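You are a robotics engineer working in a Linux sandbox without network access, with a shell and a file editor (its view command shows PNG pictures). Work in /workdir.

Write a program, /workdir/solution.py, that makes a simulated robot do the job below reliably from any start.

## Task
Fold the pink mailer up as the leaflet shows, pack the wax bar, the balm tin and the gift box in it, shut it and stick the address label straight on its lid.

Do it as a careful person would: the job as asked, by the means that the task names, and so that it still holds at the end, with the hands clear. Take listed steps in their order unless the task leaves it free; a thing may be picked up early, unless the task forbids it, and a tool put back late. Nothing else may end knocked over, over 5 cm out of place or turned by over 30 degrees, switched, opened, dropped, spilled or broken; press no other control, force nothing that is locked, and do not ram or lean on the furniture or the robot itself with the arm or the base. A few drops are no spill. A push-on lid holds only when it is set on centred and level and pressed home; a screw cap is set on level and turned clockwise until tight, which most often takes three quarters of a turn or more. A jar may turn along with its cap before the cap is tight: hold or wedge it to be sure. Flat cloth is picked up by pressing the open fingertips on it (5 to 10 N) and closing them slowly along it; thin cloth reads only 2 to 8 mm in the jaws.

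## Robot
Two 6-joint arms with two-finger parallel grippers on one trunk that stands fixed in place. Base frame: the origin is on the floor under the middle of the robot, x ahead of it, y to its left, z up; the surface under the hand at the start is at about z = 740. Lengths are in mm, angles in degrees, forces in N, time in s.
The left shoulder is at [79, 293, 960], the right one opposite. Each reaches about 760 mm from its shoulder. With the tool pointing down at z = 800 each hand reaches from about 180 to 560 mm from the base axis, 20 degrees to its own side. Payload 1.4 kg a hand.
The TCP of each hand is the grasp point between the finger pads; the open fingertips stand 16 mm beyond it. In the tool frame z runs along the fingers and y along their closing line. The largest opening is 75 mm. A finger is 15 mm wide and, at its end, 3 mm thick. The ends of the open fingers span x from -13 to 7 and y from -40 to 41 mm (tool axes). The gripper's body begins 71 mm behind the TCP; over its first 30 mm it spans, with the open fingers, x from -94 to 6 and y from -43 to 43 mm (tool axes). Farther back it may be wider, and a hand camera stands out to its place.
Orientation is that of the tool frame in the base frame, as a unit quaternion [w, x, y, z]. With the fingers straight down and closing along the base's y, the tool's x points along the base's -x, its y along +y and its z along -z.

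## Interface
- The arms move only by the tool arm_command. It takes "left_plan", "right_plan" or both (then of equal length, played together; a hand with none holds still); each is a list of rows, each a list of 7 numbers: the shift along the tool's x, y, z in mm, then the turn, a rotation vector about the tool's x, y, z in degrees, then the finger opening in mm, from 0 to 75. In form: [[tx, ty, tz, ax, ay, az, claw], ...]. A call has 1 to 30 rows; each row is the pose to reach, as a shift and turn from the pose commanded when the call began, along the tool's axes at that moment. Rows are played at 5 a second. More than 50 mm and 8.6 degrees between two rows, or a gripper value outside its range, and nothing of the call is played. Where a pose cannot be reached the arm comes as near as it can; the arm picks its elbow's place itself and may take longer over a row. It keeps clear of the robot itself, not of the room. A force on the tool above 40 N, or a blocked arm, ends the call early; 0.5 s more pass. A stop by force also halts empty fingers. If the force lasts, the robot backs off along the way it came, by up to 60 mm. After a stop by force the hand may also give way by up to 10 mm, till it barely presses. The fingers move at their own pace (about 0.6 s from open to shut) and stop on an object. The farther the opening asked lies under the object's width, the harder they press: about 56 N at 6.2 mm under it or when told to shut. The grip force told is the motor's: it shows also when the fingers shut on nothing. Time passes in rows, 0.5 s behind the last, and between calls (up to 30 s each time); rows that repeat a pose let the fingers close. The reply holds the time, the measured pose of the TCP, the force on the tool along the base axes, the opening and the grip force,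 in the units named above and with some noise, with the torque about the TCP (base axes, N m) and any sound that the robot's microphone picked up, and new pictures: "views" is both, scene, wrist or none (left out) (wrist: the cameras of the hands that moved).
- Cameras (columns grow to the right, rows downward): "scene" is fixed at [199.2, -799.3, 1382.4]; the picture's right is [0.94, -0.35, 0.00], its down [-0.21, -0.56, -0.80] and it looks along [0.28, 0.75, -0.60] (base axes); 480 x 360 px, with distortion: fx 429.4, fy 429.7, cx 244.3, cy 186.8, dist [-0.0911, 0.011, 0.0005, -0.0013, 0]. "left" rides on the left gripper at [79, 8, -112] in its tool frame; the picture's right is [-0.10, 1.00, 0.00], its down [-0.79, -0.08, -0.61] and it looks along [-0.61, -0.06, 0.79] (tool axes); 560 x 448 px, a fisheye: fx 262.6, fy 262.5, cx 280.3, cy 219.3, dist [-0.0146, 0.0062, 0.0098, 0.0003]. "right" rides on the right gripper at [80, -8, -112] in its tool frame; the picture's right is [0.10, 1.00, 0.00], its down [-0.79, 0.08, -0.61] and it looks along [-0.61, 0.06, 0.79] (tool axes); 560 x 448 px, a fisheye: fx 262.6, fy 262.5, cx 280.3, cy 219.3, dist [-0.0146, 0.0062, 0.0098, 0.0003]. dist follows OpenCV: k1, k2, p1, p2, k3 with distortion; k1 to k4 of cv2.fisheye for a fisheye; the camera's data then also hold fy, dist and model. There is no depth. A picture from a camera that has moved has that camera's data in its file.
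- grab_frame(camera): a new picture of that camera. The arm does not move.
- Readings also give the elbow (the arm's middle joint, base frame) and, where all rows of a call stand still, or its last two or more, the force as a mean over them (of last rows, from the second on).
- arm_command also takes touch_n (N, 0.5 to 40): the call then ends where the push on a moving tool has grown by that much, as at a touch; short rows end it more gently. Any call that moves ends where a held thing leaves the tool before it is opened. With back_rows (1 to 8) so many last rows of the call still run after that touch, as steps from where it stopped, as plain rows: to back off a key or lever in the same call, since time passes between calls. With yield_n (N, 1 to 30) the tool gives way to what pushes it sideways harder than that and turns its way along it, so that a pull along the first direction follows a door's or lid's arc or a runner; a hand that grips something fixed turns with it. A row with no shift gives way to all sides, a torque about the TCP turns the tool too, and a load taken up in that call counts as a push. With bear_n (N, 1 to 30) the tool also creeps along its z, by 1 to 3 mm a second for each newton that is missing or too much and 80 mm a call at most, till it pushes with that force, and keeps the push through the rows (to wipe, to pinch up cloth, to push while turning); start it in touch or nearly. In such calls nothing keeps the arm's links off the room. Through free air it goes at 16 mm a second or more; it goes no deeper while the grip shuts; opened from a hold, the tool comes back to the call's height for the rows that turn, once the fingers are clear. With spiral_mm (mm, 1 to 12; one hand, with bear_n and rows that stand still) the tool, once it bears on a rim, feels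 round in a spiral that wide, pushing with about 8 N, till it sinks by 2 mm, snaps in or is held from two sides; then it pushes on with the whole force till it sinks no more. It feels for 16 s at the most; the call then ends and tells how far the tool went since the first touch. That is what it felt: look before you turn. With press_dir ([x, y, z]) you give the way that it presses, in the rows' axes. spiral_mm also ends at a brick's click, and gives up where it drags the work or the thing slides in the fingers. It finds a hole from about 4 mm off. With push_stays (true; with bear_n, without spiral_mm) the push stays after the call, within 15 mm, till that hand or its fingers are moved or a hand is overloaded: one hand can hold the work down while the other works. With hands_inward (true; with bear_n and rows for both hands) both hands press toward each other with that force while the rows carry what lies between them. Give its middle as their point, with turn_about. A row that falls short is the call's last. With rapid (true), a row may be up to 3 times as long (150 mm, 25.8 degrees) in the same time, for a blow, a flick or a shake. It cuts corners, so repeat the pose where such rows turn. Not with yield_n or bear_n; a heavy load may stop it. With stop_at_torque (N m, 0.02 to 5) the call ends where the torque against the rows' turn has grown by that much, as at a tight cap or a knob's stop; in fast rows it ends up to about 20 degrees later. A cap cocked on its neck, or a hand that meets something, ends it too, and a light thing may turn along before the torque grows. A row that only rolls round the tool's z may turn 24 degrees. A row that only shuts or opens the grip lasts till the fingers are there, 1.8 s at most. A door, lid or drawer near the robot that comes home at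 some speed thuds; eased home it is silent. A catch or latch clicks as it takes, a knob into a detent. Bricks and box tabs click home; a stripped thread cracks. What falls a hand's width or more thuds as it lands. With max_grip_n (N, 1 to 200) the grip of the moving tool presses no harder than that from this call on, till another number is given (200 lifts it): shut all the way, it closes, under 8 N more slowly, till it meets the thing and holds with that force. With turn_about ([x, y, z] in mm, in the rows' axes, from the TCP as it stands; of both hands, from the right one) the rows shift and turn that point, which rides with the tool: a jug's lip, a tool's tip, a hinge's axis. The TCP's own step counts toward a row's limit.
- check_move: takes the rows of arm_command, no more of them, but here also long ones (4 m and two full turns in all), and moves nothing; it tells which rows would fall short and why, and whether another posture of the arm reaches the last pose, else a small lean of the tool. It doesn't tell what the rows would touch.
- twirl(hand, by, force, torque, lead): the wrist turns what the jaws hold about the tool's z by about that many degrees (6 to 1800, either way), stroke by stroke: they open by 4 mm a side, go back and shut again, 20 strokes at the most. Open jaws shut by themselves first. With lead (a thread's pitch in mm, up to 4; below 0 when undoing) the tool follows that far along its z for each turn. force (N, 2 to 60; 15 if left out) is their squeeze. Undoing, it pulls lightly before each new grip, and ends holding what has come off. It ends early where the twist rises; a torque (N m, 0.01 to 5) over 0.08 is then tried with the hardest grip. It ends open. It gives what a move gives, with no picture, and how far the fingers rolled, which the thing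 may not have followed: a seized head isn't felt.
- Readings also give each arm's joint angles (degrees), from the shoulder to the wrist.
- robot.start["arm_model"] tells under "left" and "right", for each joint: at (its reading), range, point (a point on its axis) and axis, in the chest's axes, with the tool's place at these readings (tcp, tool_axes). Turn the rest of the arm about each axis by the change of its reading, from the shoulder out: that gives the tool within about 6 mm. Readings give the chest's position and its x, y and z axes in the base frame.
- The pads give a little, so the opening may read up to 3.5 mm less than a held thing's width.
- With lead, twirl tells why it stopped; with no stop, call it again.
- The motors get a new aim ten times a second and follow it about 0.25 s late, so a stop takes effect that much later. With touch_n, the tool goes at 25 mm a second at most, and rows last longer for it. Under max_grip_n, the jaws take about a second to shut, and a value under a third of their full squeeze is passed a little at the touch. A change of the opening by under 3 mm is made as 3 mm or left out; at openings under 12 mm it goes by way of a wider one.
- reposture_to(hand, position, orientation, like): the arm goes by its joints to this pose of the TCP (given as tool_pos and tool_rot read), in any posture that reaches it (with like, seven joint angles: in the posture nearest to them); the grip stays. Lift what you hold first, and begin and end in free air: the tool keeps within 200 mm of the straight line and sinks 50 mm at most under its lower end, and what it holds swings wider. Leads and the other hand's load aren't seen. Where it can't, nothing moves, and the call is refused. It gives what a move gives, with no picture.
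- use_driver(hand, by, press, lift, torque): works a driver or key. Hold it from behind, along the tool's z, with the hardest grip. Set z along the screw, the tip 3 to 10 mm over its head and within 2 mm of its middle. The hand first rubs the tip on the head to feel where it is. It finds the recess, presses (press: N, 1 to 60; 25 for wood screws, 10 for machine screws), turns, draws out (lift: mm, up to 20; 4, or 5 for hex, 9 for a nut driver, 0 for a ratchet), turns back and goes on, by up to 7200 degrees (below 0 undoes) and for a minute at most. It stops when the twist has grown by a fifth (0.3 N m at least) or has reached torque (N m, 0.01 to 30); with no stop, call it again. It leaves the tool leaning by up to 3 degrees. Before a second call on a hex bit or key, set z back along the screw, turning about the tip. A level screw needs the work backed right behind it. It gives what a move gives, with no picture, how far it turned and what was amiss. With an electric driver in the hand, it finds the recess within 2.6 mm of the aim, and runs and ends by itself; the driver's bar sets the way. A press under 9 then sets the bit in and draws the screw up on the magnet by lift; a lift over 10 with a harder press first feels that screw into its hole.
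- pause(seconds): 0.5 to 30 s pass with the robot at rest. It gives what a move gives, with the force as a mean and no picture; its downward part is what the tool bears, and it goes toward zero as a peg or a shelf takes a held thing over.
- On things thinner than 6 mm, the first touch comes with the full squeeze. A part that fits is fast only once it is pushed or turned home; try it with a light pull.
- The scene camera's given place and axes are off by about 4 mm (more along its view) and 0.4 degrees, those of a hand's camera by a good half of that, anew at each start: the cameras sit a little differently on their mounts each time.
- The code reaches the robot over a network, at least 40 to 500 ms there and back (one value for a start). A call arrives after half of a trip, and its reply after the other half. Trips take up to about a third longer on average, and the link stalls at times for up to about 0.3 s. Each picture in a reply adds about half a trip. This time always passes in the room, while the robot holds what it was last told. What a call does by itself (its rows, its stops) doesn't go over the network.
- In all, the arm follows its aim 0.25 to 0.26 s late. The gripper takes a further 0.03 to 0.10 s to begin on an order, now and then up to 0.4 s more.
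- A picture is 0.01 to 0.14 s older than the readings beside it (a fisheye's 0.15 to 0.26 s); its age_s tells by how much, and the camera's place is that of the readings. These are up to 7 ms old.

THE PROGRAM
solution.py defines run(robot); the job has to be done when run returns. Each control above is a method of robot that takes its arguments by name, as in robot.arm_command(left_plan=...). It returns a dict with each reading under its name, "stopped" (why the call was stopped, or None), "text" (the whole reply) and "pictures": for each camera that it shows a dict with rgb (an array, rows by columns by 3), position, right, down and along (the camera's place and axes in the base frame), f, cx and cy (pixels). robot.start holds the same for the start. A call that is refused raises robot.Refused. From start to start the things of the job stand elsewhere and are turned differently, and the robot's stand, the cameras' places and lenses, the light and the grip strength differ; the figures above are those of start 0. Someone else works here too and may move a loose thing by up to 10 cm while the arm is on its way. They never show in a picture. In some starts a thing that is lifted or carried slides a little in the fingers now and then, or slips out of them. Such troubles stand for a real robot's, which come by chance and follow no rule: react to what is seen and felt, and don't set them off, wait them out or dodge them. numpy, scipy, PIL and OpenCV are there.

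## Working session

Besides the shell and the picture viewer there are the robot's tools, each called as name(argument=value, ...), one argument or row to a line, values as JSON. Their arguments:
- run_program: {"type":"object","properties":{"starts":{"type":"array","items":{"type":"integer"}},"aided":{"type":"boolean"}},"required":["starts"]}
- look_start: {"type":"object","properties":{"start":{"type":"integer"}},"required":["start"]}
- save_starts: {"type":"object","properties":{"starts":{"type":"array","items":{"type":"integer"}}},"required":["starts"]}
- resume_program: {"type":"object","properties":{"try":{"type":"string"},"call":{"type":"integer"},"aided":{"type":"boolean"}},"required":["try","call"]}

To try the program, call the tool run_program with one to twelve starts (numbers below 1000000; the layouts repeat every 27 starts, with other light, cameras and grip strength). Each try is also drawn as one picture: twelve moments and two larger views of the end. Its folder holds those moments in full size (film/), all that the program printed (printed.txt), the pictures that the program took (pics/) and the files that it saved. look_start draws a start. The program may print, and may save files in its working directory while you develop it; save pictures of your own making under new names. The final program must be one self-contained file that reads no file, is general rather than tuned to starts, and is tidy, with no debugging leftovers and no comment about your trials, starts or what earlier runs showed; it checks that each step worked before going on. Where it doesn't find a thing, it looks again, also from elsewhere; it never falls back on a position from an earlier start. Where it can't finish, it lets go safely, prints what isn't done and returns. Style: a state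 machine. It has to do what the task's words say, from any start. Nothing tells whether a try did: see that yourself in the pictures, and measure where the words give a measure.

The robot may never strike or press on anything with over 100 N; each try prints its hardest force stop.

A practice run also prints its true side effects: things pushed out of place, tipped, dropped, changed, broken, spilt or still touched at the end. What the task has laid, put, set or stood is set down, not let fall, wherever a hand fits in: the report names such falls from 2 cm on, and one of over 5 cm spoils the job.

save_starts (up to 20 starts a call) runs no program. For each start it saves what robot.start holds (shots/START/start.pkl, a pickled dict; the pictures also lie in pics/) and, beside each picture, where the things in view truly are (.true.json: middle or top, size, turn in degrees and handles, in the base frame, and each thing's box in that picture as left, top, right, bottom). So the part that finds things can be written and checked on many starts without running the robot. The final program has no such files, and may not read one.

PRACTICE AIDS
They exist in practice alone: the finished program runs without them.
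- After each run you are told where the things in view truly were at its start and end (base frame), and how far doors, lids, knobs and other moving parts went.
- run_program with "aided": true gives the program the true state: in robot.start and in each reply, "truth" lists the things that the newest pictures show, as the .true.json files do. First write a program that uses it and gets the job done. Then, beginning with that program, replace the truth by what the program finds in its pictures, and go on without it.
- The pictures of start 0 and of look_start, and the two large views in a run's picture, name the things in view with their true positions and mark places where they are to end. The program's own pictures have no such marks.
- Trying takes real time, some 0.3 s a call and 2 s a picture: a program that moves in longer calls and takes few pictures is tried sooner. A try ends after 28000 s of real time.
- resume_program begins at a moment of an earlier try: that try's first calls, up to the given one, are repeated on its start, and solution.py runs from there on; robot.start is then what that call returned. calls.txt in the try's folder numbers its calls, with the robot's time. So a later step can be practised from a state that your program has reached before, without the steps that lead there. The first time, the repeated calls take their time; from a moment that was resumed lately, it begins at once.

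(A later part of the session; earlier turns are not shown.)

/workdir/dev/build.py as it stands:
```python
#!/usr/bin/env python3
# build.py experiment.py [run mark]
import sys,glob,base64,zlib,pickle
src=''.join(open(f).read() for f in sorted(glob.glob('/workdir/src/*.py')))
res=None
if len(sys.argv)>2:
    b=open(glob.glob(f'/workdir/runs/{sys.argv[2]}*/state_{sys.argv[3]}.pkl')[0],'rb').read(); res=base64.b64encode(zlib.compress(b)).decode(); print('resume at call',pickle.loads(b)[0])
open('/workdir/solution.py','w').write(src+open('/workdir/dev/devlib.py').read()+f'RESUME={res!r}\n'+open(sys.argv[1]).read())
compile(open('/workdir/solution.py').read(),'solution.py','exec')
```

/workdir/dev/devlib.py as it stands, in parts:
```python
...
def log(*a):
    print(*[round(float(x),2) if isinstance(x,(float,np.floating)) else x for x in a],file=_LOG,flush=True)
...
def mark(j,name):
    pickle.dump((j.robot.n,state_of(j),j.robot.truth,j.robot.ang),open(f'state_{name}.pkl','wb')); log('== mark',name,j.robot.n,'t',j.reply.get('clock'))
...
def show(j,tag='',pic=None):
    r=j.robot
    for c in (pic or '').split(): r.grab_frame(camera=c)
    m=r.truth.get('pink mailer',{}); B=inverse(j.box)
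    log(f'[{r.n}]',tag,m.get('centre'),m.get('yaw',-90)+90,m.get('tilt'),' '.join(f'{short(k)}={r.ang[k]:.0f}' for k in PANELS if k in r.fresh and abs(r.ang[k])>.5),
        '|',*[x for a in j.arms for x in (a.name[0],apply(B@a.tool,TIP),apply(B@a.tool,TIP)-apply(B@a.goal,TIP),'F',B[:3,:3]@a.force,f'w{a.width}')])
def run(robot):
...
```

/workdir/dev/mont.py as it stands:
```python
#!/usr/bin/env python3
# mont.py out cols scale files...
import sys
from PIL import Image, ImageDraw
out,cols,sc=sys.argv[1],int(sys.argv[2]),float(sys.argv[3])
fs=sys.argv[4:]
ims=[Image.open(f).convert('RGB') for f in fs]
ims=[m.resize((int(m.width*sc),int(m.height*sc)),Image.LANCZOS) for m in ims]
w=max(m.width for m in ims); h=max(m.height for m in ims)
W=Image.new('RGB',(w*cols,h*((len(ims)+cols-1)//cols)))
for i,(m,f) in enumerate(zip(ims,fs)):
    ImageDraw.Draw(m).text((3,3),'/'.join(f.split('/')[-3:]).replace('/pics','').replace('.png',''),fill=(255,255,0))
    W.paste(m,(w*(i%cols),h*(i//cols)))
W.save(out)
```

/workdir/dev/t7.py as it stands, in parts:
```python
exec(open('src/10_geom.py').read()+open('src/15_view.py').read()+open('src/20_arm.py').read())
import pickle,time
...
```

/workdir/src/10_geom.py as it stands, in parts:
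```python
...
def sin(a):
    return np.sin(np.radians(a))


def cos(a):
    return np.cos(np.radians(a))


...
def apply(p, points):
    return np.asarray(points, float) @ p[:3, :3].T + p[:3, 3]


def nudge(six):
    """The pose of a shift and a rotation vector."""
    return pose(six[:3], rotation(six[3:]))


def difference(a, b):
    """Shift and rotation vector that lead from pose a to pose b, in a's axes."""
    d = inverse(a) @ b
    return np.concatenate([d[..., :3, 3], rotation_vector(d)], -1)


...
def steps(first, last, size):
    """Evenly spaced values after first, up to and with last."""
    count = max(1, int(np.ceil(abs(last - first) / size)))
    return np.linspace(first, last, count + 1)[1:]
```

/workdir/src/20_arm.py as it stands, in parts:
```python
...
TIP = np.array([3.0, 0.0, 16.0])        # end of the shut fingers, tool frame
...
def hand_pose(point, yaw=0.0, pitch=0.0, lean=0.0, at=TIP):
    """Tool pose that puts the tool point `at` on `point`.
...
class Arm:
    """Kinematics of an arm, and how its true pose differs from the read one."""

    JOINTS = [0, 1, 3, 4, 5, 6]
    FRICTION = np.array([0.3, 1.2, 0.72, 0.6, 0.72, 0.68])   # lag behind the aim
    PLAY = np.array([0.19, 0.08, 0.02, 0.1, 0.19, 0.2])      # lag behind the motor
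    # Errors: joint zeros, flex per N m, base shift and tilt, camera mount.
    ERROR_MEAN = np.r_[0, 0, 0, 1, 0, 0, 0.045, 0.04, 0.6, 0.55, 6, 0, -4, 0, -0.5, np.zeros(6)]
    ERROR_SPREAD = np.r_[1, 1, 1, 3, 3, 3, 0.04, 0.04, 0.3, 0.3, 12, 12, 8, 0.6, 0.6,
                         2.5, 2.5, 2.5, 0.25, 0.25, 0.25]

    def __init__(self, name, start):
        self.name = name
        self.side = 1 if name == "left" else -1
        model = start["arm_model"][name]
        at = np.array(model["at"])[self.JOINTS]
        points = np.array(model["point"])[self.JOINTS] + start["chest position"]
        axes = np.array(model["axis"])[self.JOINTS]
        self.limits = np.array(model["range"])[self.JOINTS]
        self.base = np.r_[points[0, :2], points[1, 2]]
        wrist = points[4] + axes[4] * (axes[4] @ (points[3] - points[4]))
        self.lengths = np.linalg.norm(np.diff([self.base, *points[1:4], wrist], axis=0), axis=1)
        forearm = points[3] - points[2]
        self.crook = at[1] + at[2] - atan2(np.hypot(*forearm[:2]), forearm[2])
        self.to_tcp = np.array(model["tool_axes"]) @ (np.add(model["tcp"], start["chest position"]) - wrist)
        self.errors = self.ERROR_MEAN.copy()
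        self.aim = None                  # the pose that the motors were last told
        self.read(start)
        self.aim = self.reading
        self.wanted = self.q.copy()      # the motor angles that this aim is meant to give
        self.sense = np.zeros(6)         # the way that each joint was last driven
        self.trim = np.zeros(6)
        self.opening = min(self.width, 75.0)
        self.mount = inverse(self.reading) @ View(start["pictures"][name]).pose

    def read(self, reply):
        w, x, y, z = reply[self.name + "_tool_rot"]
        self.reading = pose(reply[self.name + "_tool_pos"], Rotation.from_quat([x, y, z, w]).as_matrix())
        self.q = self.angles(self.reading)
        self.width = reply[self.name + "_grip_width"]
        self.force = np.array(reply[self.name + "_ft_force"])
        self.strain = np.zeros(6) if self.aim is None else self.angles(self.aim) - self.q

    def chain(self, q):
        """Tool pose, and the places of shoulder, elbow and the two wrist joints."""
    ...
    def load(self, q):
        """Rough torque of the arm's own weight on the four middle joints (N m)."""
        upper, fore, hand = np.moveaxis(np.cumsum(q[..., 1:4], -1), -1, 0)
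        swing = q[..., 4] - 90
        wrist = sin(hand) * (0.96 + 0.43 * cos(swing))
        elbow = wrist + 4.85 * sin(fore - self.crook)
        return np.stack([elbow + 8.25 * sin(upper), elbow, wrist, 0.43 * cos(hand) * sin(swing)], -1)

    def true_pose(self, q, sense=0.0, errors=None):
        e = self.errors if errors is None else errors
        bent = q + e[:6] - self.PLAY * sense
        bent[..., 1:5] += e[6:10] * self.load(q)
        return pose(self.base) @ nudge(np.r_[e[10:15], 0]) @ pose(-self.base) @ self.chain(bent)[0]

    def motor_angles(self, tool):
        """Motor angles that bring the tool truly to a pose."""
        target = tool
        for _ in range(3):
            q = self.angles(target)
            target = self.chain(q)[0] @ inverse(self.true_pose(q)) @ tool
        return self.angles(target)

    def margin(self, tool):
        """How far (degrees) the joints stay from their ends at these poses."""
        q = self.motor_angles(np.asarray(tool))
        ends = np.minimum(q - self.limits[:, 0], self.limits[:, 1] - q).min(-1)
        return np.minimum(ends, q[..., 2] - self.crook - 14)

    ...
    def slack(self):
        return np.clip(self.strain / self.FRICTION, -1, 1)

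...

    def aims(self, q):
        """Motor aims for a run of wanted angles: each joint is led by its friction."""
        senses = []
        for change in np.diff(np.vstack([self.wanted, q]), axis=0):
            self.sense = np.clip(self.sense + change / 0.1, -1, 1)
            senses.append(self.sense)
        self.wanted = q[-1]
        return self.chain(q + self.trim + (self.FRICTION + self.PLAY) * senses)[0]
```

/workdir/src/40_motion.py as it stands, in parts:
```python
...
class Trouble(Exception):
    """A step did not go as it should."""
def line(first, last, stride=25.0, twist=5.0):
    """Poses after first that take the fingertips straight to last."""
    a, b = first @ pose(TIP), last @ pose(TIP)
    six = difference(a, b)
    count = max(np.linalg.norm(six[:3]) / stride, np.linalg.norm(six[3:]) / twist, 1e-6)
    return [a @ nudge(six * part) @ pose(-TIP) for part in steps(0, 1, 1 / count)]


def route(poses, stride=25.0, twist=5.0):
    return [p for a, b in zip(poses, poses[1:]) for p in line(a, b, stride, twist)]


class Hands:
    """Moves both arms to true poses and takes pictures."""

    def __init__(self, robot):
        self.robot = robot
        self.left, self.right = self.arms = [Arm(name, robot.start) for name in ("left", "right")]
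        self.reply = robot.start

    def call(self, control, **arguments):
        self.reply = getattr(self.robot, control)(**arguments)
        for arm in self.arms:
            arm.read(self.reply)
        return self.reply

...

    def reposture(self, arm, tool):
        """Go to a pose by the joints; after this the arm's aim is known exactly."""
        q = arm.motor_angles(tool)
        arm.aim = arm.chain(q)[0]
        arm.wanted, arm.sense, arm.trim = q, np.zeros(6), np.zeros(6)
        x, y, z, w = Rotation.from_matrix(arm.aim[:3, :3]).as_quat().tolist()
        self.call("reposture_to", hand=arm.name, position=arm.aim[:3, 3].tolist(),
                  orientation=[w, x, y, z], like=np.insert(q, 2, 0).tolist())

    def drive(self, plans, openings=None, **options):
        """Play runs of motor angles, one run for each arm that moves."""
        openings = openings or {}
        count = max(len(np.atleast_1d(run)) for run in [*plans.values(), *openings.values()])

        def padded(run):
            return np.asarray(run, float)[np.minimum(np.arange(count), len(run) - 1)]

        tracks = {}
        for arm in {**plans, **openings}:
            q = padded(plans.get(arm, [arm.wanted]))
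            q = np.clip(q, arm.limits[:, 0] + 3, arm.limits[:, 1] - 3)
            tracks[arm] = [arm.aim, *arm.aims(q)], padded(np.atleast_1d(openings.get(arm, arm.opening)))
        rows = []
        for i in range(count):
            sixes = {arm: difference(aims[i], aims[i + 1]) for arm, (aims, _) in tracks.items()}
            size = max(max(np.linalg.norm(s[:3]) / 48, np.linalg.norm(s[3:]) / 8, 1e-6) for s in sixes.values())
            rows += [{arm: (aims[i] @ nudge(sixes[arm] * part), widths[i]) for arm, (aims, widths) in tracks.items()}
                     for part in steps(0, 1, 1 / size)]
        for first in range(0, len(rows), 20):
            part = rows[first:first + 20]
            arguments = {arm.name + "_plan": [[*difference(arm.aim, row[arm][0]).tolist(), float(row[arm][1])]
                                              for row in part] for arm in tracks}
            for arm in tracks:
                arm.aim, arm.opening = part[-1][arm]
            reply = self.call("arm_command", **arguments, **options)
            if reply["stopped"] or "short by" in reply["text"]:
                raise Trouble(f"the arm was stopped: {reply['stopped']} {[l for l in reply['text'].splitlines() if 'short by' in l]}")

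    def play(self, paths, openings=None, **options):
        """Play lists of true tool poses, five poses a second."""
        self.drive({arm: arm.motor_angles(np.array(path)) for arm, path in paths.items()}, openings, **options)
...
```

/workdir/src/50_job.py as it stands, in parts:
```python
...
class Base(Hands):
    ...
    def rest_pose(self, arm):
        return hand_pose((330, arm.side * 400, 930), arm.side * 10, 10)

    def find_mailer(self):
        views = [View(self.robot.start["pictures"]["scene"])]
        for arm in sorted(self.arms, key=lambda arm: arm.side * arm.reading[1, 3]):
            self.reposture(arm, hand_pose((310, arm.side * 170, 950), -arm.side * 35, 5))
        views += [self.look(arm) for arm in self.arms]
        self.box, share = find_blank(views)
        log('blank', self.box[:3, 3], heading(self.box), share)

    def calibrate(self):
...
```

```bash
cd /workdir && cut -c1-220 runs/005_start13/log.txt | sed 's/| l.*w75.. r/|/; s/| l.*w74.. r/|/'; cat > dev/plot.py <<'E'
import numpy as np,cv2
def plot(series,w=500,h=300,title=''):
    im=np.full((h,w,3),255,np.uint8); allp=np.vstack([np.c_[x,y] for x,y in series]); lo,hi=allp.min(0),allp.max(0)+1e-9
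    f=lambda p:((np.array(p)-lo)/(hi-lo)*[w-50,-(h-30)]+[40,h-20]).astype(np.int32)
    for v in np.linspace(lo[1],hi[1],7): cv2.putText(im,f'{v:.2f}',(0,int(f([0,v])[1])),0,.35,(0,0,0)); cv2.line(im,tuple(map(int,f([lo[0],v]))),tuple(map(int,f([hi[0],v]))),(220,220,220))
    for v in np.linspace(lo[0],hi[0],7): cv2.putText(im,f'{v:.1f}',(int(f([v,0])[0])-10,h-3),0,.35,(0,0,0))
    for (x,y),c in zip(series,[(255,0,0),(0,0,255),(0,160,0),(200,0,200),(0,160,160),(0,0,0)]*5):
        p=f(np.c_[x,y]); cv2.polylines(im,[p],False,c); [cv2.circle(im,tuple(map(int,q)),2,c,-1) for q in p]
    cv2.putText(im,title,(w//2,12),0,.5,(0,0,0)); return im
E
python3 -c "
exec(open('dev/plot.py').read())
D=np.load('runs/005_start13/D.npy'); n=len(D)//2
I=[plot([(np.arange(n),d[:,0]-d[:,1+j]) for d in (D[:n],D[n:])],title=str(j)) for j in range(6)]
cv2.imwrite('v/a.png',np.vstack([np.hstack(I[:3]),np.hstack(I[3:])]))"
```

```text
[ 7.5  4.3  0.2 -0. ] [ 36.4  23.  114.3  32.8  93.   10.7]
[10.7  5.1  0.8  0.1] [ 32.5  42.4  88.2  14.9  80.3 -19.8]
[162] 8 [380.0, -39.0, 741.0] -10.0 0  | [-1.3  2.6 16.5] [-1.3  2.6  8.5] F [ 0.1 -0.5  0.7] w0.0
      [-0.1  1.2  0.1 -0.8  0.6  0.2] [-0.02, 0.02, 0.02]
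[163] 4 [380.0, -39.0, 741.0] -10.0 0  | [ 1.2  4.5 13.6] [1.2 4.5 9.6] F [ 0.4 -0.2  0.1] w0.0
      [-0.   1.2  0.4 -0.6  0.6  0.4] [-0.02, 0.01, 0.01]
[164] 0 [380.0, -39.0, 741.0] -10.0 0  | [1.6 5.5 9.8] [1.6 5.5 9.8] F [-0.1 -0.3  0.9] w0.0
      [-0.1  1.2  0.5 -0.6  0.7  0.3] [0.03, 0.0, -0.01]
[165] -4 [380.0, -39.0, 741.0] -10.0 0  | [2.4 6.1 7.2] [ 2.4  6.1 11.2] F [ 0.  -0.1  0.1] w0.0
      [-0.   1.4  0.5 -0.5  0.6  0.2] [-0.02, 0.02, 0.0]
[166] -8 [380.0, -39.0, 741.0] -10.0 0  | [2.1 5.5 3.2] [ 2.1  5.4 11.2] F [-0.1 -0.8  1.5] w0.0
      [-0.   1.4  0.4 -0.6  0.6  0.4] [0.0, 0.03, -0.04]
[167] -12 [380.0, -39.0, 741.0] -10.0 0  | [2.7 6.1 0.3] [ 2.7  6.1 12.3] F [-1.   0.1  2.5] w0.0
      [ 0.   1.5  0.5 -0.7  0.7  0.3] [0.0, 0.03, 0.01]
[168] -16 [380.0, -39.0, 741.0] -10.0 0  | [2.6 6.2 0. ] [ 2.6  6.2 16. ] F [-0.6 -0.8  4.4] w0.0
      [ 0.   2.1  0.6 -1.3  0.7  0.3] [0.01, 0.06, 0.06]
[169] -20 [380.0, -39.0, 741.0] -10.0 0  | [ 2.4  6.3 -0.3] [ 2.4  6.3 19.7] F [-2.  -1.5  7.1] w0.0
      [-0.   2.6  0.7 -1.9  0.7  0.3] [-0.02, 0.04, 0.02]
[170] -24 [380.0, -39.0, 741.0] -10.0 0  | [ 2.3  6.3 -0.5] [ 2.3  6.3 23.5] F [-2.3 -3.6  9.4] w0.0
      [-0.   3.2  0.7 -2.5  0.7  0.3] [-0.04, 0.08, 0.03]
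[171] -28 [380.0, -39.0, 741.0] -10.0 0  | [ 2.4  6.2 -0.8] [ 2.4  6.1 27.2] F [-2.  -2.  11.7] w0.0
      [ 0.   3.7  0.8 -3.1  0.7  0.3] [-0.05, 0.08, 0.04]
[172] -32 [380.0, -39.0, 741.0] -10.0 0  | [ 2.3  6.2 -1. ] [ 2.3  6.2 31. ] F [-2.1 -3.3 12.7] w0.0
      [ 0.   4.3  0.8 -3.7  0.7  0.3] [-0.09, 0.11, 0.05]
[173] -36 [380.0, -39.0, 741.0] -10.0 0  | [ 2.4  6.  -1.3] [ 2.4  6.  34.7] F [-4.2 -4.  15.7] w0.0
      [ 0.   4.7  1.1 -4.6  0.6  0.4] [-0.07, 0.11, 0.0]
[174] -40 [380.0, -39.0, 741.0] -10.0 0  | [ 2.4  6.2 -1.7] [ 2.4  6.2 38.3] F [-2.8 -4.2 19. ] w0.0
      [-0.1  5.3  1.  -5.   0.5  0.3] [-0.05, 0.16, 0.01]
[175] -36 [380.0, -39.0, 741.0] -10.0 0  | [ 2.6  6.2 -1.5] [ 2.6  6.2 34.5] F [-3.6 -3.4 18.2] w0.0
      [-0.   4.8  0.8 -4.2  0.5  0.3] [-0.03, 0.1, 0.01]
[176] -32 [380.0, -39.0, 741.0] -10.0 0  | [ 2.7  6.2 -1.3] [ 2.7  6.2 30.7] F [-3.4 -3.8 18.4] w0.0
      [-0.   4.2  0.8 -3.6  0.6  0.3] [-0.07, 0.1, 0.03]
[177] -28 [380.0, -39.0, 741.0] -10.0 0  | [ 3.   6.  -1.2] [ 3.   6.  26.8] F [-3.1 -2.8 17.4] w0.0
      [ 0.   3.7  0.8 -3.   0.6  0.3] [-0.06, 0.11, 0.07]
[178] -24 [380.0, -39.0, 741.0] -10.0 0  | [ 3.   6.  -0.9] [ 3.   6.  23.1] F [-3.3 -1.8 15.4] w0.0
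      [ 0.   3.1  0.7 -2.4  0.6  0.3] [-0.05, 0.01, 0.02]
[179] -20 [380.0, -39.0, 741.0] -10.0 0  | [ 3.1  6.1 -0.7] [ 3.1  6.  19.3] F [-1.5 -1.9 12.5] w0.0
      [ 0.   2.6  0.6 -1.7  0.6  0.3] [-0.05, 0.05, 0.01]
[180] -16 [380.0, -39.0, 741.0] -10.0 0  | [ 3.   6.  -0.2] [ 3.   6.  15.8] F [-2.1 -1.7 11. ] w0.0
      [ 0.   2.1  0.5 -1.1  0.6  0.3] [-0.03, 0.05, 0.05]
[181] -12 [380.0, -39.0, 741.0] -10.0 0  | [3. 6. 0.] [ 3.  6. 12.] F [-0.8 -1.6  9.4] w0.0
      [ 0.   1.5  0.4 -0.5  0.6  0.3] [-0.04, 0.01, 0.01]
[182] -8 [380.0, -39.0, 741.0] -10.0 0  | [3.4 5.7 0.2] [3.4 5.7 8.2] F [-1.5 -1.1  7.6] w0.0
      [ 0.1  0.9  0.5 -0.   0.6  0.3] [-0.01, -0.01, 0.0]
[183] -4 [380.0, -39.0, 741.0] -10.0 0  | [3.3 6.  0.2] [3.3 6.  4.2] F [-0.9 -0.8  6.1] w0.0
      [0.  0.5 0.2 0.8 0.6 0.3] [-0.02, 0.03, -0.01]
[184] 0 [380.0, -39.0, 741.0] -10.0 0  | [2.9 6.3 0.5] [2.9 6.3 0.5] F [-0.7  0.5  4.5] w0.0
      [-0.  -0.   0.1  1.4  0.5  0.3] [-0.02, -0.02, 0.03]
[185] 4 [380.0, -39.0, 741.0] -10.0 0  | [3.3 5.9 0.7] [ 3.3  5.9 -3.3] F [-0.1  0.4  1.9] w0.0
      [ 0.1 -0.6  0.   1.9  0.6  0.2] [0.0, -0.01, 0.01]
[186] 8 [380.0, -39.0, 741.0] -10.0 0  | [2.1 5.2 1.4] [ 2.1  5.2 -6.6] F [-0.2  0.1  1. ] w0.0
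      [ 0.  -1.  -0.2  2.3  0.7  0.3] [0.05, -0.03, -0.02]
[187] 12 [378.0, -40.0, 742.0] -10.0 0  | [-1.5  0.9  1.4] [ -1.5   0.9 -10.6] F [ 0.9 -1.1  0. ] w0.0
      [-0.  -1.4 -0.4  1.7  0.6  0.3] [0.05, -0.02, 0.05]
[188] 16 [378.0, -41.0, 742.0] -10.0 0  | [-5.1 -3.7  2.3] [ -5.1  -3.7 -13.7] F [-0.2 -0.3 -0.3] w0.0
      [-0.  -1.7 -0.7  1.   0.6  0.3] [0.03, -0.01, -0.01]
real 138.07 cpu 1.01 pics 0
```

View /workdir/v/a.png

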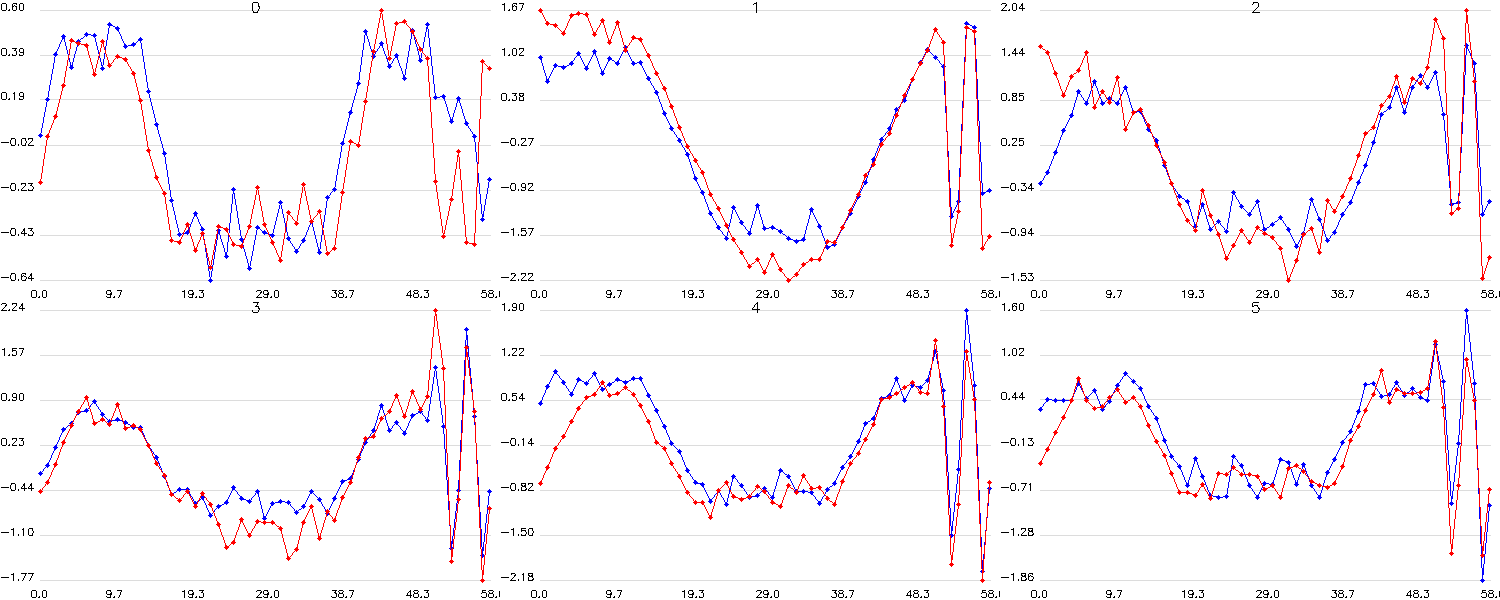

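```bash
cd /workdir && python3 - <<'E'
import re
s=open('src/20_arm.py').read()
s=s.replace('''    FRICTION = np.array([0.3, 1.2, 0.72, 0.6, 0.72, 0.68])   # lag behind the aim
''','''    STIFFNESS = np.radians([80, 80, 80, 10, 10, 10])         # N m for each degree
''')
s=s.replace('''        self.trim = np.zeros(6)
        self.opening''','''        self.trim = np.zeros(6)
        self.push = np.zeros(3)          # the force that the fingertips are to exert
        self.lags = []                   # lags seen at the ends of free moves
        self.drag, self.sag = np.ones(6), np.zeros(6)
        self.opening''')
s=s.replace('''        return np.clip(self.strain / self.FRICTION, -1, 1)''','''        return np.clip(self.strain / self.friction(self.q), -1, 1)''')
s=s.replace('''    def true_pose(self''','''    def friction(self, q):
        """How far (degrees) each joint usually lags behind its aim."""
        lag = np.zeros(q.shape) + [0.4, 0.1, 0.1, 0.55, 0.75, 0.6]
        lag[..., 1:5] += [0.135, 0.17, 0.3, 0.3] * np.abs(self.load(q))
        return lag

    def learn_friction(self, moved):
        """After a gentle stop in free air: fit each joint's lag as sense * drag + sag."""
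        self.lags.append((self.sense * moved, 1.0 * moved, self.strain / self.friction(self.q)))
        for joint, rows in enumerate(np.transpose(self.lags, (2, 0, 1))):
            rows = np.vstack([rows, (1, 0, 1), (0, 1.5, 0)])
            self.drag[joint], self.sag[joint] = np.linalg.lstsq(rows[:, :2], rows[:, 2], rcond=None)[0]

    def levers(self, q):
        """Torque on each joint (N m) for each newton on the fingertips."""
        tips = self.chain(q[..., None, :] + np.vstack([np.zeros(6), np.eye(6) * 0.01]))[0] @ np.r_[TIP, 1]
        return np.degrees(tips[..., 1:, :3] - tips[..., :1, :3]) / 10

    def true_pose(self''')
i=s.index('    def aims(')
s=s[:i]+'''    def aims(self, q, pushes):
        """Motor aims for a run of wanted angles and forces; each joint is led by its friction."""
        q, pushes = np.vstack([self.wanted, q]), np.vstack([self.push, pushes])
        loaded = q + np.einsum("nji,ni->nj", self.levers(q), pushes) / self.STIFFNESS
        senses = []
        for change in np.diff(loaded, axis=0):
            self.sense = np.clip(self.sense + change / 0.1, -1, 1)
            senses.append(self.sense)
        self.wanted, self.push = q[-1], pushes[-1]
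        lead = self.friction(q[1:]) * (self.drag * senses + self.sag) + self.PLAY * senses
        return self.chain(loaded[1:] + self.trim + lead)[0]
'''
open('src/20_arm.py','w').write(s)
s=open('src/40_motion.py').read()
i=s.index('    def reposture(')
s=s[:i]+'''    def reposture(self, arm, tool):
        """Go to a pose by the joints; after this the arm's aim is known exactly."""
        q = arm.motor_angles(tool)
        arm.aim = arm.chain(q)[0]
        arm.wanted, arm.sense, arm.trim, arm.push = q, np.zeros(6), np.zeros(6), np.zeros(3)
        x, y, z, w = Rotation.from_matrix(arm.aim[:3, :3]).as_quat().tolist()
        self.call("reposture_to", hand=arm.name, position=arm.aim[:3, 3].tolist(),
                  orientation=[w, x, y, z], like=np.insert(q, 2, 0).tolist())

    def drive(self, plans, openings=None, pushes=None, **options):
        """Play runs of motor angles, openings and forces, five a second."""
        openings = {arm: np.atleast_1d(run) for arm, run in (openings or {}).items()}
        pushes = {arm: np.atleast_2d(run) for arm, run in (pushes or {}).items()}
        count = max(len(run) for runs in (plans, openings, pushes) for run in runs.values())

        def padded(run):
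            return np.asarray(run, float)[np.minimum(np.arange(count), len(run) - 1)]

        tracks = {}
        for arm in {**plans, **openings, **pushes}:
            q = np.clip(padded(plans.get(arm, [arm.wanted])), arm.limits[:, 0] + 3, arm.limits[:, 1] - 3)
            tracks[arm] = ([arm.aim, *arm.aims(q, padded(pushes.get(arm, [arm.push])))],
                           padded(openings.get(arm, [arm.opening])))
        rows = []
        for i in range(count):
            sixes = {arm: difference(aims[i], aims[i + 1]) for arm, (aims, _) in tracks.items()}
            size = max(max(np.linalg.norm(s[:3]) / 48, np.linalg.norm(s[3:]) / 8, 1e-6) for s in sixes.values())
            rows += [{arm: (aims[i] @ nudge(sixes[arm] * part), widths[i]) for arm, (aims, widths) in tracks.items()}
                     for part in steps(0, 1, 1 / size)]
        while rows:
            turns = [max(np.linalg.norm(difference(arm.aim, row[arm][0])[3:]) for arm in row) for row in rows[:30]]
            count = np.sum(np.maximum.accumulate(turns) < 160)
            part, rows = rows[:count], rows[count:]
            arguments = {arm.name + "_plan": [[*difference(arm.aim, row[arm][0]).tolist(), float(row[arm][1])]
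                                              for row in part] for arm in tracks}
            for arm in tracks:
                arm.aim, arm.opening = part[-1][arm]
            reply = self.call("arm_command", **arguments, **options)
            if reply["stopped"] or "short by" in reply["text"]:
                for arm in tracks:
                    self.reposture(arm, arm.tool)
                raise Trouble(f"the arm was stopped: {reply['stopped'] or 'out of reach'}")

    def play(self, paths, openings=None, pushes=None, **options):
        """Play lists of true tool poses."""
        plans = {arm: eased(arm.wanted, arm.motor_angles(np.array(path))) for arm, path in paths.items()}
        self.drive(plans, openings, pushes, **options)

    def move(self, arm, *poses, opening=None, push=(0, 0, 0), stride=20.0, twist=5.0, **options):
        """Take one hand through poses along straight lines."""
        self.play({arm: route([arm.goal, *poses], stride, twist)},
                  None if opening is None else {arm: opening}, {arm: push}, **options)

    def swing(self, targets, openings=None):
        """Take hands to poses through free air, by the joints."""
        plans, changes = {}, {}
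        for arm, tool in targets.items():
            change = changes[arm] = arm.motor_angles(tool) - arm.wanted
            size = np.abs(change / [4, 4, 5, 6, 6, 7]).max() + 1e-6
            plans[arm] = eased(arm.wanted, [arm.wanted + change * part for part in steps(0, 1, 1 / size)])
            arm.trim = np.zeros(6)
        self.drive(plans, openings, {arm: (0, 0, 0) for arm in targets})
        for arm, change in changes.items():
            arm.learn_friction(np.abs(change) > 4)

    def refine(self, arm, tolerance=1.2, tries=3):
        """In free air: trim the aim until the fingertips are where they should be."""
        for _ in range(tries):
            if np.linalg.norm(apply(arm.tool, TIP) - apply(arm.goal, TIP)) < tolerance:
                break
            miss = arm.wanted - (arm.q - arm.PLAY * arm.slack)
            off, onward = np.abs(miss) > [0.08, 0.1, 0.12, 0.15, 0.2, 0.4], miss * arm.sense > 0.9 * np.abs(miss)
            arm.trim = np.where(off, np.where(onward, arm.trim + miss, -0.7 * (arm.trim + miss)), arm.trim)
            arm.sense = np.where(off, np.sign(miss), arm.sense)
            self.drive({arm: [arm.wanted]})

    def press(self, arm, force):
        """Build up a force on what the fingertips touch."""
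        self.drive({}, pushes={arm: np.linspace(arm.push, force, 4)[1:]})

    def grip(self, arm, opening, **options):
        self.drive({}, {arm: [opening] * 2}, **options)
'''
s=s.replace('''class Hands:''','''def eased(first, run):
    """The run of joint angles, slowed down toward its end."""
    run = np.vstack([first, run])
    left = np.r_[np.cumsum(np.abs(np.diff(run, axis=0) / [1, 1, 1, 2, 2, 2]).max(1)[::-1] + 1e-6)[::-1], 0]
    marks = [0.0]
    while marks[-1] < left[0]:
        row_before = np.interp(np.interp(-marks[-1], -left, range(len(run))) - 1, range(len(run)), left)
        marks.append(min(row_before, marks[-1] + 0.15 + np.sqrt(1.2 * marks[-1])))
    return np.transpose([np.interp(-np.array(marks[-2::-1]), -left, joint) for joint in run.T])


class Hands:''')
open('src/40_motion.py','w').write(s)
s=open('dev/devlib.py').read()
s=s.replace("""*[x for a in j.arms for x in""","""*[x for a in j.arms if apply(a.tool,TIP)[2]<915 for x in""")
open('dev/devlib.py','w').write(s)
E
cat > exp/e3.py <<'E'
Job=Base
def experiment(j):
    j.find_mailer(); j.calibrate(); L,R=j.arms
    j.swing({a:j.rest_pose(a) for a in j.arms}); mark(j,'cal')
    for a in j.arms: log(np.round(a.drag*100),np.round(a.sag*100))
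    B=j.box; H=lambda *a,**k:B@hand_pose(*a,**k)
    j.swing({R:H((0,-40,30),45,20),L:H((0,240,30),0,0,-12)},{R:0,L:0}); show(j,'over','left')
    for k in range(2): j.refine(L,0,1); j.refine(R,0,1); show(j,'refined')
    j.move(R,H((0,-40,0),45,20)); j.press(R,-8*Z); j.move(L,H((0,240,-1),0,0,-12),stride=10); j.press(L,-1*Z); show(j,'down')
    j.move(L,H((0,229,-1),0,0,-12),push=-Z,stride=4); show(j,'slid')
    j.press(L,B[:3,:3]@[0,-3,-.5]); show(j,'pushed','scene left')
    for a in (3,6,10,15,20,30,45):
        j.move(L,H((0,93.3+135*cos(a),135*sin(a)),0,0,-12-a*.5),push=B[:3,:3]@[0,-2*cos(a),-2*sin(a)]*(a<18),stride=4); show(j,a)
    show(j,'','scene left')
E
python3 dev/build.py exp/e3.py
```

```text
(no output)
```

run_program(
  starts=[13],
  aided=true,
)

```text
start 13: the program ran to its end; ended at 119 s after 62 calls; force stops 0; side effects: order box is still touched; picture: runs/006_start13/film.png
truly, at the start (base frame, mm): pink mailer middle [380.0, -39.0, 741.0], turned -100.0 degrees; wax bar middle [434.0, 320.0, 753.0], turned -90.0 degrees; pink mailer inside top [384.0, -39.0, 743.0], turned -100.0 degrees; balm tin middle [346.0, 315.0, 753.0], turned -79.0 degrees; gift box middle [522.0, 325.0, 753.0], turned -83.0 degrees; address label middle [439.0, -390.0, 815.0], turned -100.0 degrees; pink mailer left inner wall middle [415.0, 155.0, 741.0], turned to 0.0 degrees (shut 90.0, open 0.0); pink mailer left wall top middle [409.0, 121.0, 741.0], turned to 0.0 degrees (shut 90.0, open 0.0); pink mailer left front ear middle [315.0, 90.0, 741.0], turned to -0.0 degrees (shut 90.0, open 0.0); order tray middle [434.0, 320.0, 744.0], turned -87.0 degrees; pink mailer left outer wall middle [403.0, 85.0, 741.0], turned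 to -0.0 degrees (shut 90.0, open 0.0); label feeder middle [476.0, -396.0, 777.0], turned -100.0 degrees; pink mailer left back ear middle [487.0, 59.0, 741.0], turned to 0.0 degrees (shut 90.0, open 0.0); pink mailer right inner wall middle [345.0, -233.0, 741.0], turned to 0.0 degrees (shut 90.0, open 0.0); pink mailer front wall middle [293.0, -23.0, 741.0], turned to 0.0 degrees (shut 90.0, open 0.0); pink mailer right wall top middle [351.0, -198.0, 741.0], turned to 0.0 degrees (shut 90.0, open 0.0)
truly, at the end (base frame, mm): pink mailer middle [380.0, -39.0, 741.0], turned -100.0 degrees; wax bar middle [434.0, 320.0, 753.0], turned -90.0 degrees; pink mailer inside top [384.0, -40.0, 743.0], turned -100.0 degrees; balm tin middle [346.0, 315.0, 753.0], turned -79.0 degrees; gift box middle [522.0, 325.0, 753.0], turned -83.0 degrees; address label middle [439.0, -390.0, 815.0], turned -100.0 degrees; pink mailer right outer wall middle [358.0, -163.0, 742.0], turned to 0.0 degrees (shut 90.0, open 0.0); pink mailer front wall middle [293.0, -23.0, 742.0], turned to 0.0 degrees (shut 90.0, open 0.0); pink mailer right front ear middle [273.0, -136.0, 742.0], turned to 0.0 degrees (shut 90.0, open 0.0); pink mailer left inner wall middle [415.0, 155.0, 743.0], turned to 0.2 degrees (shut 90.0, open 0.0); pink mailer back wall middle [468.0, -55.0, 741.0], turned to -0.0 degrees (shut 90.0, open 0.0); pink mailer left wall top middle [409.0, 120.0, 742.0], turned to 0.4 degrees (shut 90.0, open 0.0); pink mailer right wall top middle [351.0, -198.0, 742.0], turned to -0.0 degrees (shut 90.0, open 0.0); pink mailer right back ear middle [446.0, -168.0, 742.0], turned to 0.0 degrees (shut 90.0, open 0.0); pink mailer left outer wall middle [403.0, 85.0, 742.0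], turned to 0.6 degrees (shut 90.0, open 0.0); pink mailer right inner wall middle [345.0, -233.0, 742.0], turned to -0.0 degrees (shut 90.0, open 0.0)
truly, parts that move: pink mailer left inner wall turns from 90 (shut) to 0 (open) degrees: 0 at the start, 0 to 0.2 on the way, 0.2 at the end; pink mailer left wall top turns from 90 (shut) to 0 (open) degrees: 0 at the start, 0 to 0.4 on the way, 0.4 at the end; pink mailer left front ear turns from 90 (shut) to 0 (open) degrees: -0 at the start, -0 to -0 on the way, -0 at the end; pink mailer left outer wall turns from 90 (shut) to 0 (open) degrees: -0 at the start, -0 to 0.6 on the way, 0.6 at the end; pink mailer left back ear turns from 90 (shut) to 0 (open) degrees: 0 at the start, 0 to 0 on the way, 0 at the end; pink mailer right inner wall turns from 90 (shut) to 0 (open) degrees: 0 at the start, 0 to 0 on the way, -0 at the end; pink mailer front wall turns from 90 (shut) to 0 (open) degrees: 0 at the start, 0 to 0 on the way, 0 at the end; pink mailer right wall top turns from 90 (shut) to 0 (open) degrees: 0 at the start, 0 to 0 on the way, -0 at the end
```

```bash
cd /workdir && cat > dev/last.sh <<'E'
#!/bin/bash
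# last.sh [npics cols scale]
d=$(ls -d /workdir/runs/* | tail -1); cut -c1-230 $d/log.txt
[ -n "$1" ] && python3 /workdir/dev/mont.py /workdir/v/a.png ${2:-3} ${3:-1} $(ls $d/pics/*.png | tail -$1)
E
chmod +x dev/last.sh; dev/last.sh 4 2 1
```

```text
blank [380. -35. 740.] -9.0 0.82
calibrated 16 1.12 [381.6 -34.9 740. ] -10.2
[ 0.1 -0.7  0.6  0.1 -0.  -4.1  0.1  0.   0.3  0.4  4.7 -0.6 -5.9  0.2 -1.1  1.8 -1.2 -2.2 -0.3 -0.1  0.1] [ 2.3 -1.  -2.3]
[ 0.  -0.7  0.3  0.5 -0.5  5.6  0.1  0.   0.3  0.4  7.2  0.6 -5.8  0.1 -0.8 -0.6  3.3 -0.1 -0.1  0.1 -0.1] [-0.2  3.1 -0.1]
== mark cal 39 t 84.2
[ 80. 110. 111. 127. 100. 123.] [ 19. -15. -12.  -6.   4.   9.]
[ 92. 103.  83.  97.  99. 107.] [  4. -15.  -7.  -6.  -8.  -4.]
[41] over [380.0, -39.0, 741.0] -10.0 0  | l [  1.7 239.3  30. ] [ 1.7 -0.7  0. ] F [-2.5  1.3  0.4] w0.0 r [  1.2 -40.5  29.8] [ 1.2 -0.5 -0.2] F [0.6 0.1 0.1] w0.0
[43] refined [380.0, -39.0, 741.0] -10.0 0  | l [  3.4 239.4  29. ] [ 3.4 -0.6 -1. ] F [-1.2  0.6  0.6] w0.0 r [ -1.1 -38.9  28.8] [-1.1  1.1 -1.2] F [-0.1 -0.6  0.6] w0.0
[45] refined [380.0, -39.0, 741.0] -10.0 0  | l [ -2.5 238.8  30.7] [-2.5 -1.2  0.7] F [ 2.1 -0.4  0. ] w0.0 r [ -1.7 -40.4  28.2] [-1.7 -0.4 -1.8] F [-1.  -1.1  0.5] w0.0
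[49] down [380.0, -39.0, 741.0] -10.0 0  | l [ -3.1 238.8  -0.9] [-3.1 -1.2  0.1] F [0.6 0.6 4. ] w0.0 r [ -4.7 -45.2   1. ] [-4.7 -5.2  1. ] F [-0.7 -1.1 11.7] w0.0
[50] slid [380.0, -39.0, 741.0] -10.0 0  | l [ -3.2 238.9  -1.2] [-3.2  9.9 -0.2] F [0.8 2.5 5.7] w0.0 r [ -4.7 -45.2   1. ] [-4.7 -5.2  1. ] F [ 0.1 -0.3 12.7] w0.0
[53] pushed [380.0, -39.0, 741.0] -10.0 0  | l [ -2.4 227.5  -0.5] [-2.4 -1.5  0.5] F [ 2.2  2.8 -1.6] w0.0 r [ -4.8 -45.3   1. ] [-4.8 -5.3  1. ] F [-1.2 -1.4 11.7] w0.0
[54] 3 [380.0, -39.0, 741.0] -10.0 0 LO=1 | l [  1.4 221.3   9. ] [ 1.4 -6.8  2. ] F [ 0.1 -0.2 -0.9] w0.0 r [ -4.8 -45.3   1. ] [-4.8 -5.3  1. ] F [-0.1 -0.8 13.4] w0.0
[55] 6 [380.0, -39.0, 741.0] -10.0 0 LO=1 | l [  2.2 218.1  16.9] [ 2.2 -9.5  2.8] F [ 0.1  0.  -1.1] w0.0 r [ -4.9 -45.2   1. ] [-4.9 -5.2  1. ] F [-0.5 -0.5 12.7] w0.0
[56] 10 [380.0, -39.0, 741.0] -10.0 0 LO=1 | l [  0.2 218.   25.2] [ 0.2 -8.2  1.7] F [-0.1 -0.5 -0.9] w0.0 r [ -4.8 -45.3   1. ] [-4.8 -5.3  1. ] F [-1.8 -0.3 13.2] w0.0
[57] 15 [380.0, -39.0, 741.0] -10.0 0 LO=1 | l [  1.5 214.4  37.3] [ 1.5 -9.4  2.3] F [ 2.1 -0.2 -0.6] w0.0 r [ -4.8 -45.3   1. ] [-4.8 -5.3  1. ] F [-0.2 -1.5 11.6] w0.0
[58] 20 [380.0, -39.0, 741.0] -10.0 0 LO=1 | l [  2.1 220.3  48.5] [2.1 0.2 2.4] F [ 0.3 -0.1 -1.9] w0.0 r [ -4.8 -45.3   1. ] [-4.8 -5.3  1. ] F [-1.  -0.3 12. ] w0.0
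[59] 30 [380.0, -39.0, 741.0] -10.0 0 LO=1 | l [  4.4 209.7  71.1] [ 4.4 -0.5  3.6] F [ 0.2 -0.5 -1.2] w0.0 r [ -4.8 -45.3   1. ] [-4.8 -5.3  1. ] F [-0.9 -0.5 12.2] w0.0
[60] 45 [380.0, -39.0, 741.0] -10.0 0 LO=1 | l [  1.4 189.4  96.8] [1.4 0.6 1.4] F [-0.2 -0.1 -1.1] w0.0 r [ -4.8 -45.3   1. ] [-4.8 -5.3  1. ] F [ 0.7 -0.4 12.6] w0.0
[62]  [380.0, -39.0, 741.0] -10.0 0 LO=1 | l [  1.4 189.4  96.8] [1.4 0.6 1.4] F [-0.2 -0.1 -1.1] w0.0 r [ -4.8 -45.3   1. ] [-4.8 -5.3  1. ] F [ 0.7 -0.4 12.6] w0.0
real 120.67 cpu 2.92 pics 23
```

View /workdir/v/a.png

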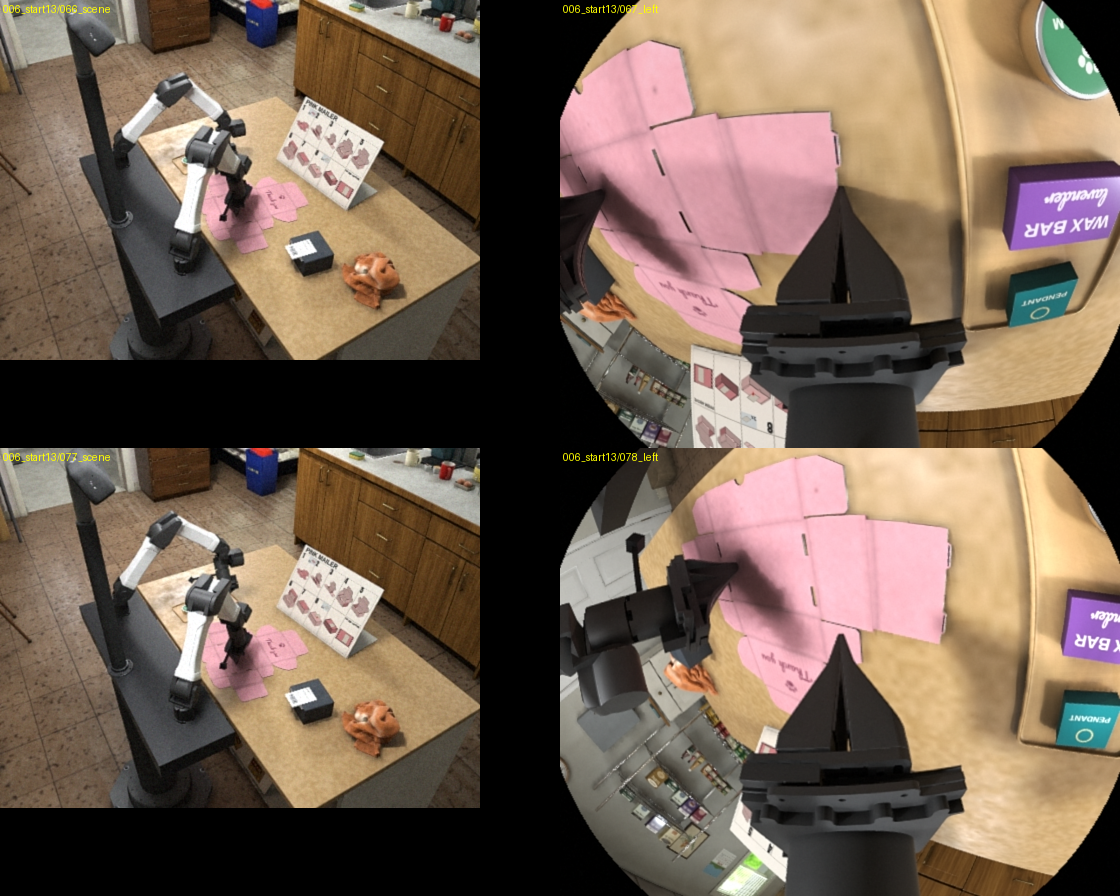

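```bash
cd /workdir && cat > exp/e4.py <<'E'
Job=Base
def experiment(j):
    L,R=j.arms
    B=j.box; H=lambda *a,**k:B@hand_pose(*a,**k); V=lambda *v:B[:3,:3]@v
    j.swing({R:H((0,-40,30),45,20)},{R:0,L:0}); j.move(R,H((0,-40,0),45,20)); j.press(R,-8*Z); mark(j,'hold')
    for name,ang,at,op,f in [('shut-35',(0,0,-35),(1,0,15),0,4),('shut-58',(0,0,-58),(1,0,15),0,4),('open-10',(0,0,-10),(1,37.5,15),75,4),('open-30',(0,0,-30),(1,37.5,15),75,4),('open-55',(0,0,-55),(1,37.5,15),75,4),
        ('corner',(-35,35,-35),(-6,0,15),0,4),('flat',(-90,45,0),(-3,0,15),0,4)]:
        P=lambda y,z:H((0,y,z),*ang,at=at)
        try:
            log(name,L.margin(P(235,0)))
            j.swing({L:P(238,25)},{L:op}); j.move(L,P(238,-1),stride=10); j.move(L,P(228,-1),push=V(0,-1,0),stride=4); j.press(L,V(0,-f,-.5)); show(j,'pushed','left')
            for z in (2,6,12): j.move(L,P(228,z),push=V(0,-f,0),stride=2); show(j,z)
            j.move(L,P(250,25)); show(j,'off')
            if j.robot.ang['left outer']>1:
                j.move(L,P(250,60),P(210,60),P(210,-2)); j.move(L,P(210,30)); show(j,'flat')
        except Trouble as e: log(e)
E
python3 dev/build.py exp/e4.py 006 cal; sed -i "s/for a in j.arms if apply(a.tool,TIP)\[2\]<915/for a in j.arms if moved(a)/" dev/devlib.py; cat >> dev/devlib.py <<'E'
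_LAST={}
def moved(a):
    p=np.r_[apply(a.tool,TIP),a.aim[:3,3],a.width]; m=np.abs(p-_LAST.get(a.name,0)).max()>1.5
    if m: _LAST[a.name]=p
    return m
E
python3 dev/build.py exp/e4.py 006 cal
```

```text
resume at call 39
resume at call 39
```

resume_program(
  try="006_start13",
  call=39,
  aided=true,
)

```text
start 13: the program ran to its end; ended at 199 s after 66 calls; force stops 0; side effects: order box is still touched; picture: runs/007_start13/film.png
truly, at the start (base frame, mm): pink mailer middle [380.0, -39.0, 741.0], turned -100.0 degrees; wax bar middle [434.0, 320.0, 753.0], turned -90.0 degrees; pink mailer inside top [384.0, -39.0, 743.0], turned -100.0 degrees; balm tin middle [346.0, 315.0, 753.0], turned -79.0 degrees; gift box middle [522.0, 325.0, 753.0], turned -83.0 degrees; address label middle [439.0, -390.0, 815.0], turned -100.0 degrees; pink mailer left inner wall middle [415.0, 155.0, 741.0], turned to 0.0 degrees (shut 90.0, open 0.0); pink mailer left wall top middle [409.0, 121.0, 741.0], turned to 0.0 degrees (shut 90.0, open 0.0); pink mailer left front ear middle [315.0, 90.0, 741.0], turned to -0.0 degrees (shut 90.0, open 0.0); order tray middle [434.0, 320.0, 744.0], turned -87.0 degrees; pink mailer left outer wall middle [403.0, 85.0, 741.0], turned to -0.0 degrees (shut 90.0, open 0.0); label feeder middle [476.0, -396.0, 777.0], turned -100.0 degrees; pink mailer left back ear middle [487.0, 59.0, 741.0], turned to 0.0 degrees (shut 90.0, open 0.0); pink mailer right inner wall middle [345.0, -233.0, 741.0], turned to 0.0 degrees (shut 90.0, open 0.0); pink mailer front wall middle [293.0, -23.0, 741.0], turned to 0.0 degrees (shut 90.0, open 0.0); pink mailer right wall top middle [351.0, -198.0, 741.0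], turned to 0.0 degrees (shut 90.0, open 0.0)
truly, at the end (base frame, mm): pink mailer middle [380.0, -39.0, 741.0], turned -100.0 degrees; wax bar middle [428.0, 301.0, 753.0], turned -90.0 degrees; pink mailer inside top [384.0, -39.0, 743.0], turned -100.0 degrees; balm tin middle [346.0, 315.0, 753.0], turned -79.0 degrees; gift box middle [522.0, 325.0, 753.0], turned -83.0 degrees; address label middle [439.0, -390.0, 815.0], turned -100.0 degrees; pink mailer left inner wall middle [416.0, 155.0, 742.0], turned to 0.0 degrees (shut 90.0, open 0.0); pink mailer right outer wall middle [357.0, -163.0, 741.0], turned to 0.0 degrees (shut 90.0, open 0.0); pink mailer front wall middle [293.0, -23.0, 741.0], turned to 0.0 degrees (shut 90.0, open 0.0); order tray middle [434.0, 320.0, 744.0], turned -87.0 degrees; pink mailer back wall middle [468.0, -55.0, 741.0], turned to 0.0 degrees (shut 90.0, open 0.0); pink mailer left wall top middle [409.0, 120.0, 742.0], turned to -0.0 degrees (shut 90.0, open 0.0); pink mailer right front ear middle [273.0, -136.0, 741.0], turned to 0.0 degrees (shut 90.0, open 0.0); pink mailer right back ear middle [446.0, -168.0, 741.0], turned to 0.0 degrees (shut 90.0, open 0.0); pink mailer right wall top middle [351.0, -198.0, 741.0], turned to -0.0 degrees (shut 90.0, open 0.0); pink mailer left outer wall middle [403.0, 85.0, 742.0], turned to 0.0 degrees (shut 90.0, open 0.0)
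truly, parts that move: pink mailer left inner wall turns from 90 (shut) to 0 (open) degrees: 0 at the start, 0 to 2.4 on the way, 0 at the end; pink mailer left wall top turns from 90 (shut) to 0 (open) degrees: 0 at the start, 0 to 2.7 on the way, -0 at the end; pink mailer left front ear turns from 90 (shut) to 0 (open) degrees: -0 at the start, -0 to -0 on the way, 0 at the end; pink mailer left outer wall turns from 90 (shut) to 0 (open) degrees: -0 at the start, -0 to 3.8 on the way, 0 at the end; pink mailer left back ear turns from 90 (shut) to 0 (open) degrees: 0 at the start, 0 to 0 on the way, -0 at the end; pink mailer right inner wall turns from 90 (shut) to 0 (open) degrees: 0 at the start, 0 to 0 on the way, 0 at the end; pink mailer front wall turns from 90 (shut) to 0 (open) degrees: 0 at the start, 0 to 0 on the way, 0 at the end; pink mailer right wall top turns from 90 (shut) to 0 (open) degrees: 0 at the start, 0 to 0 on the way, -0 at the end
```

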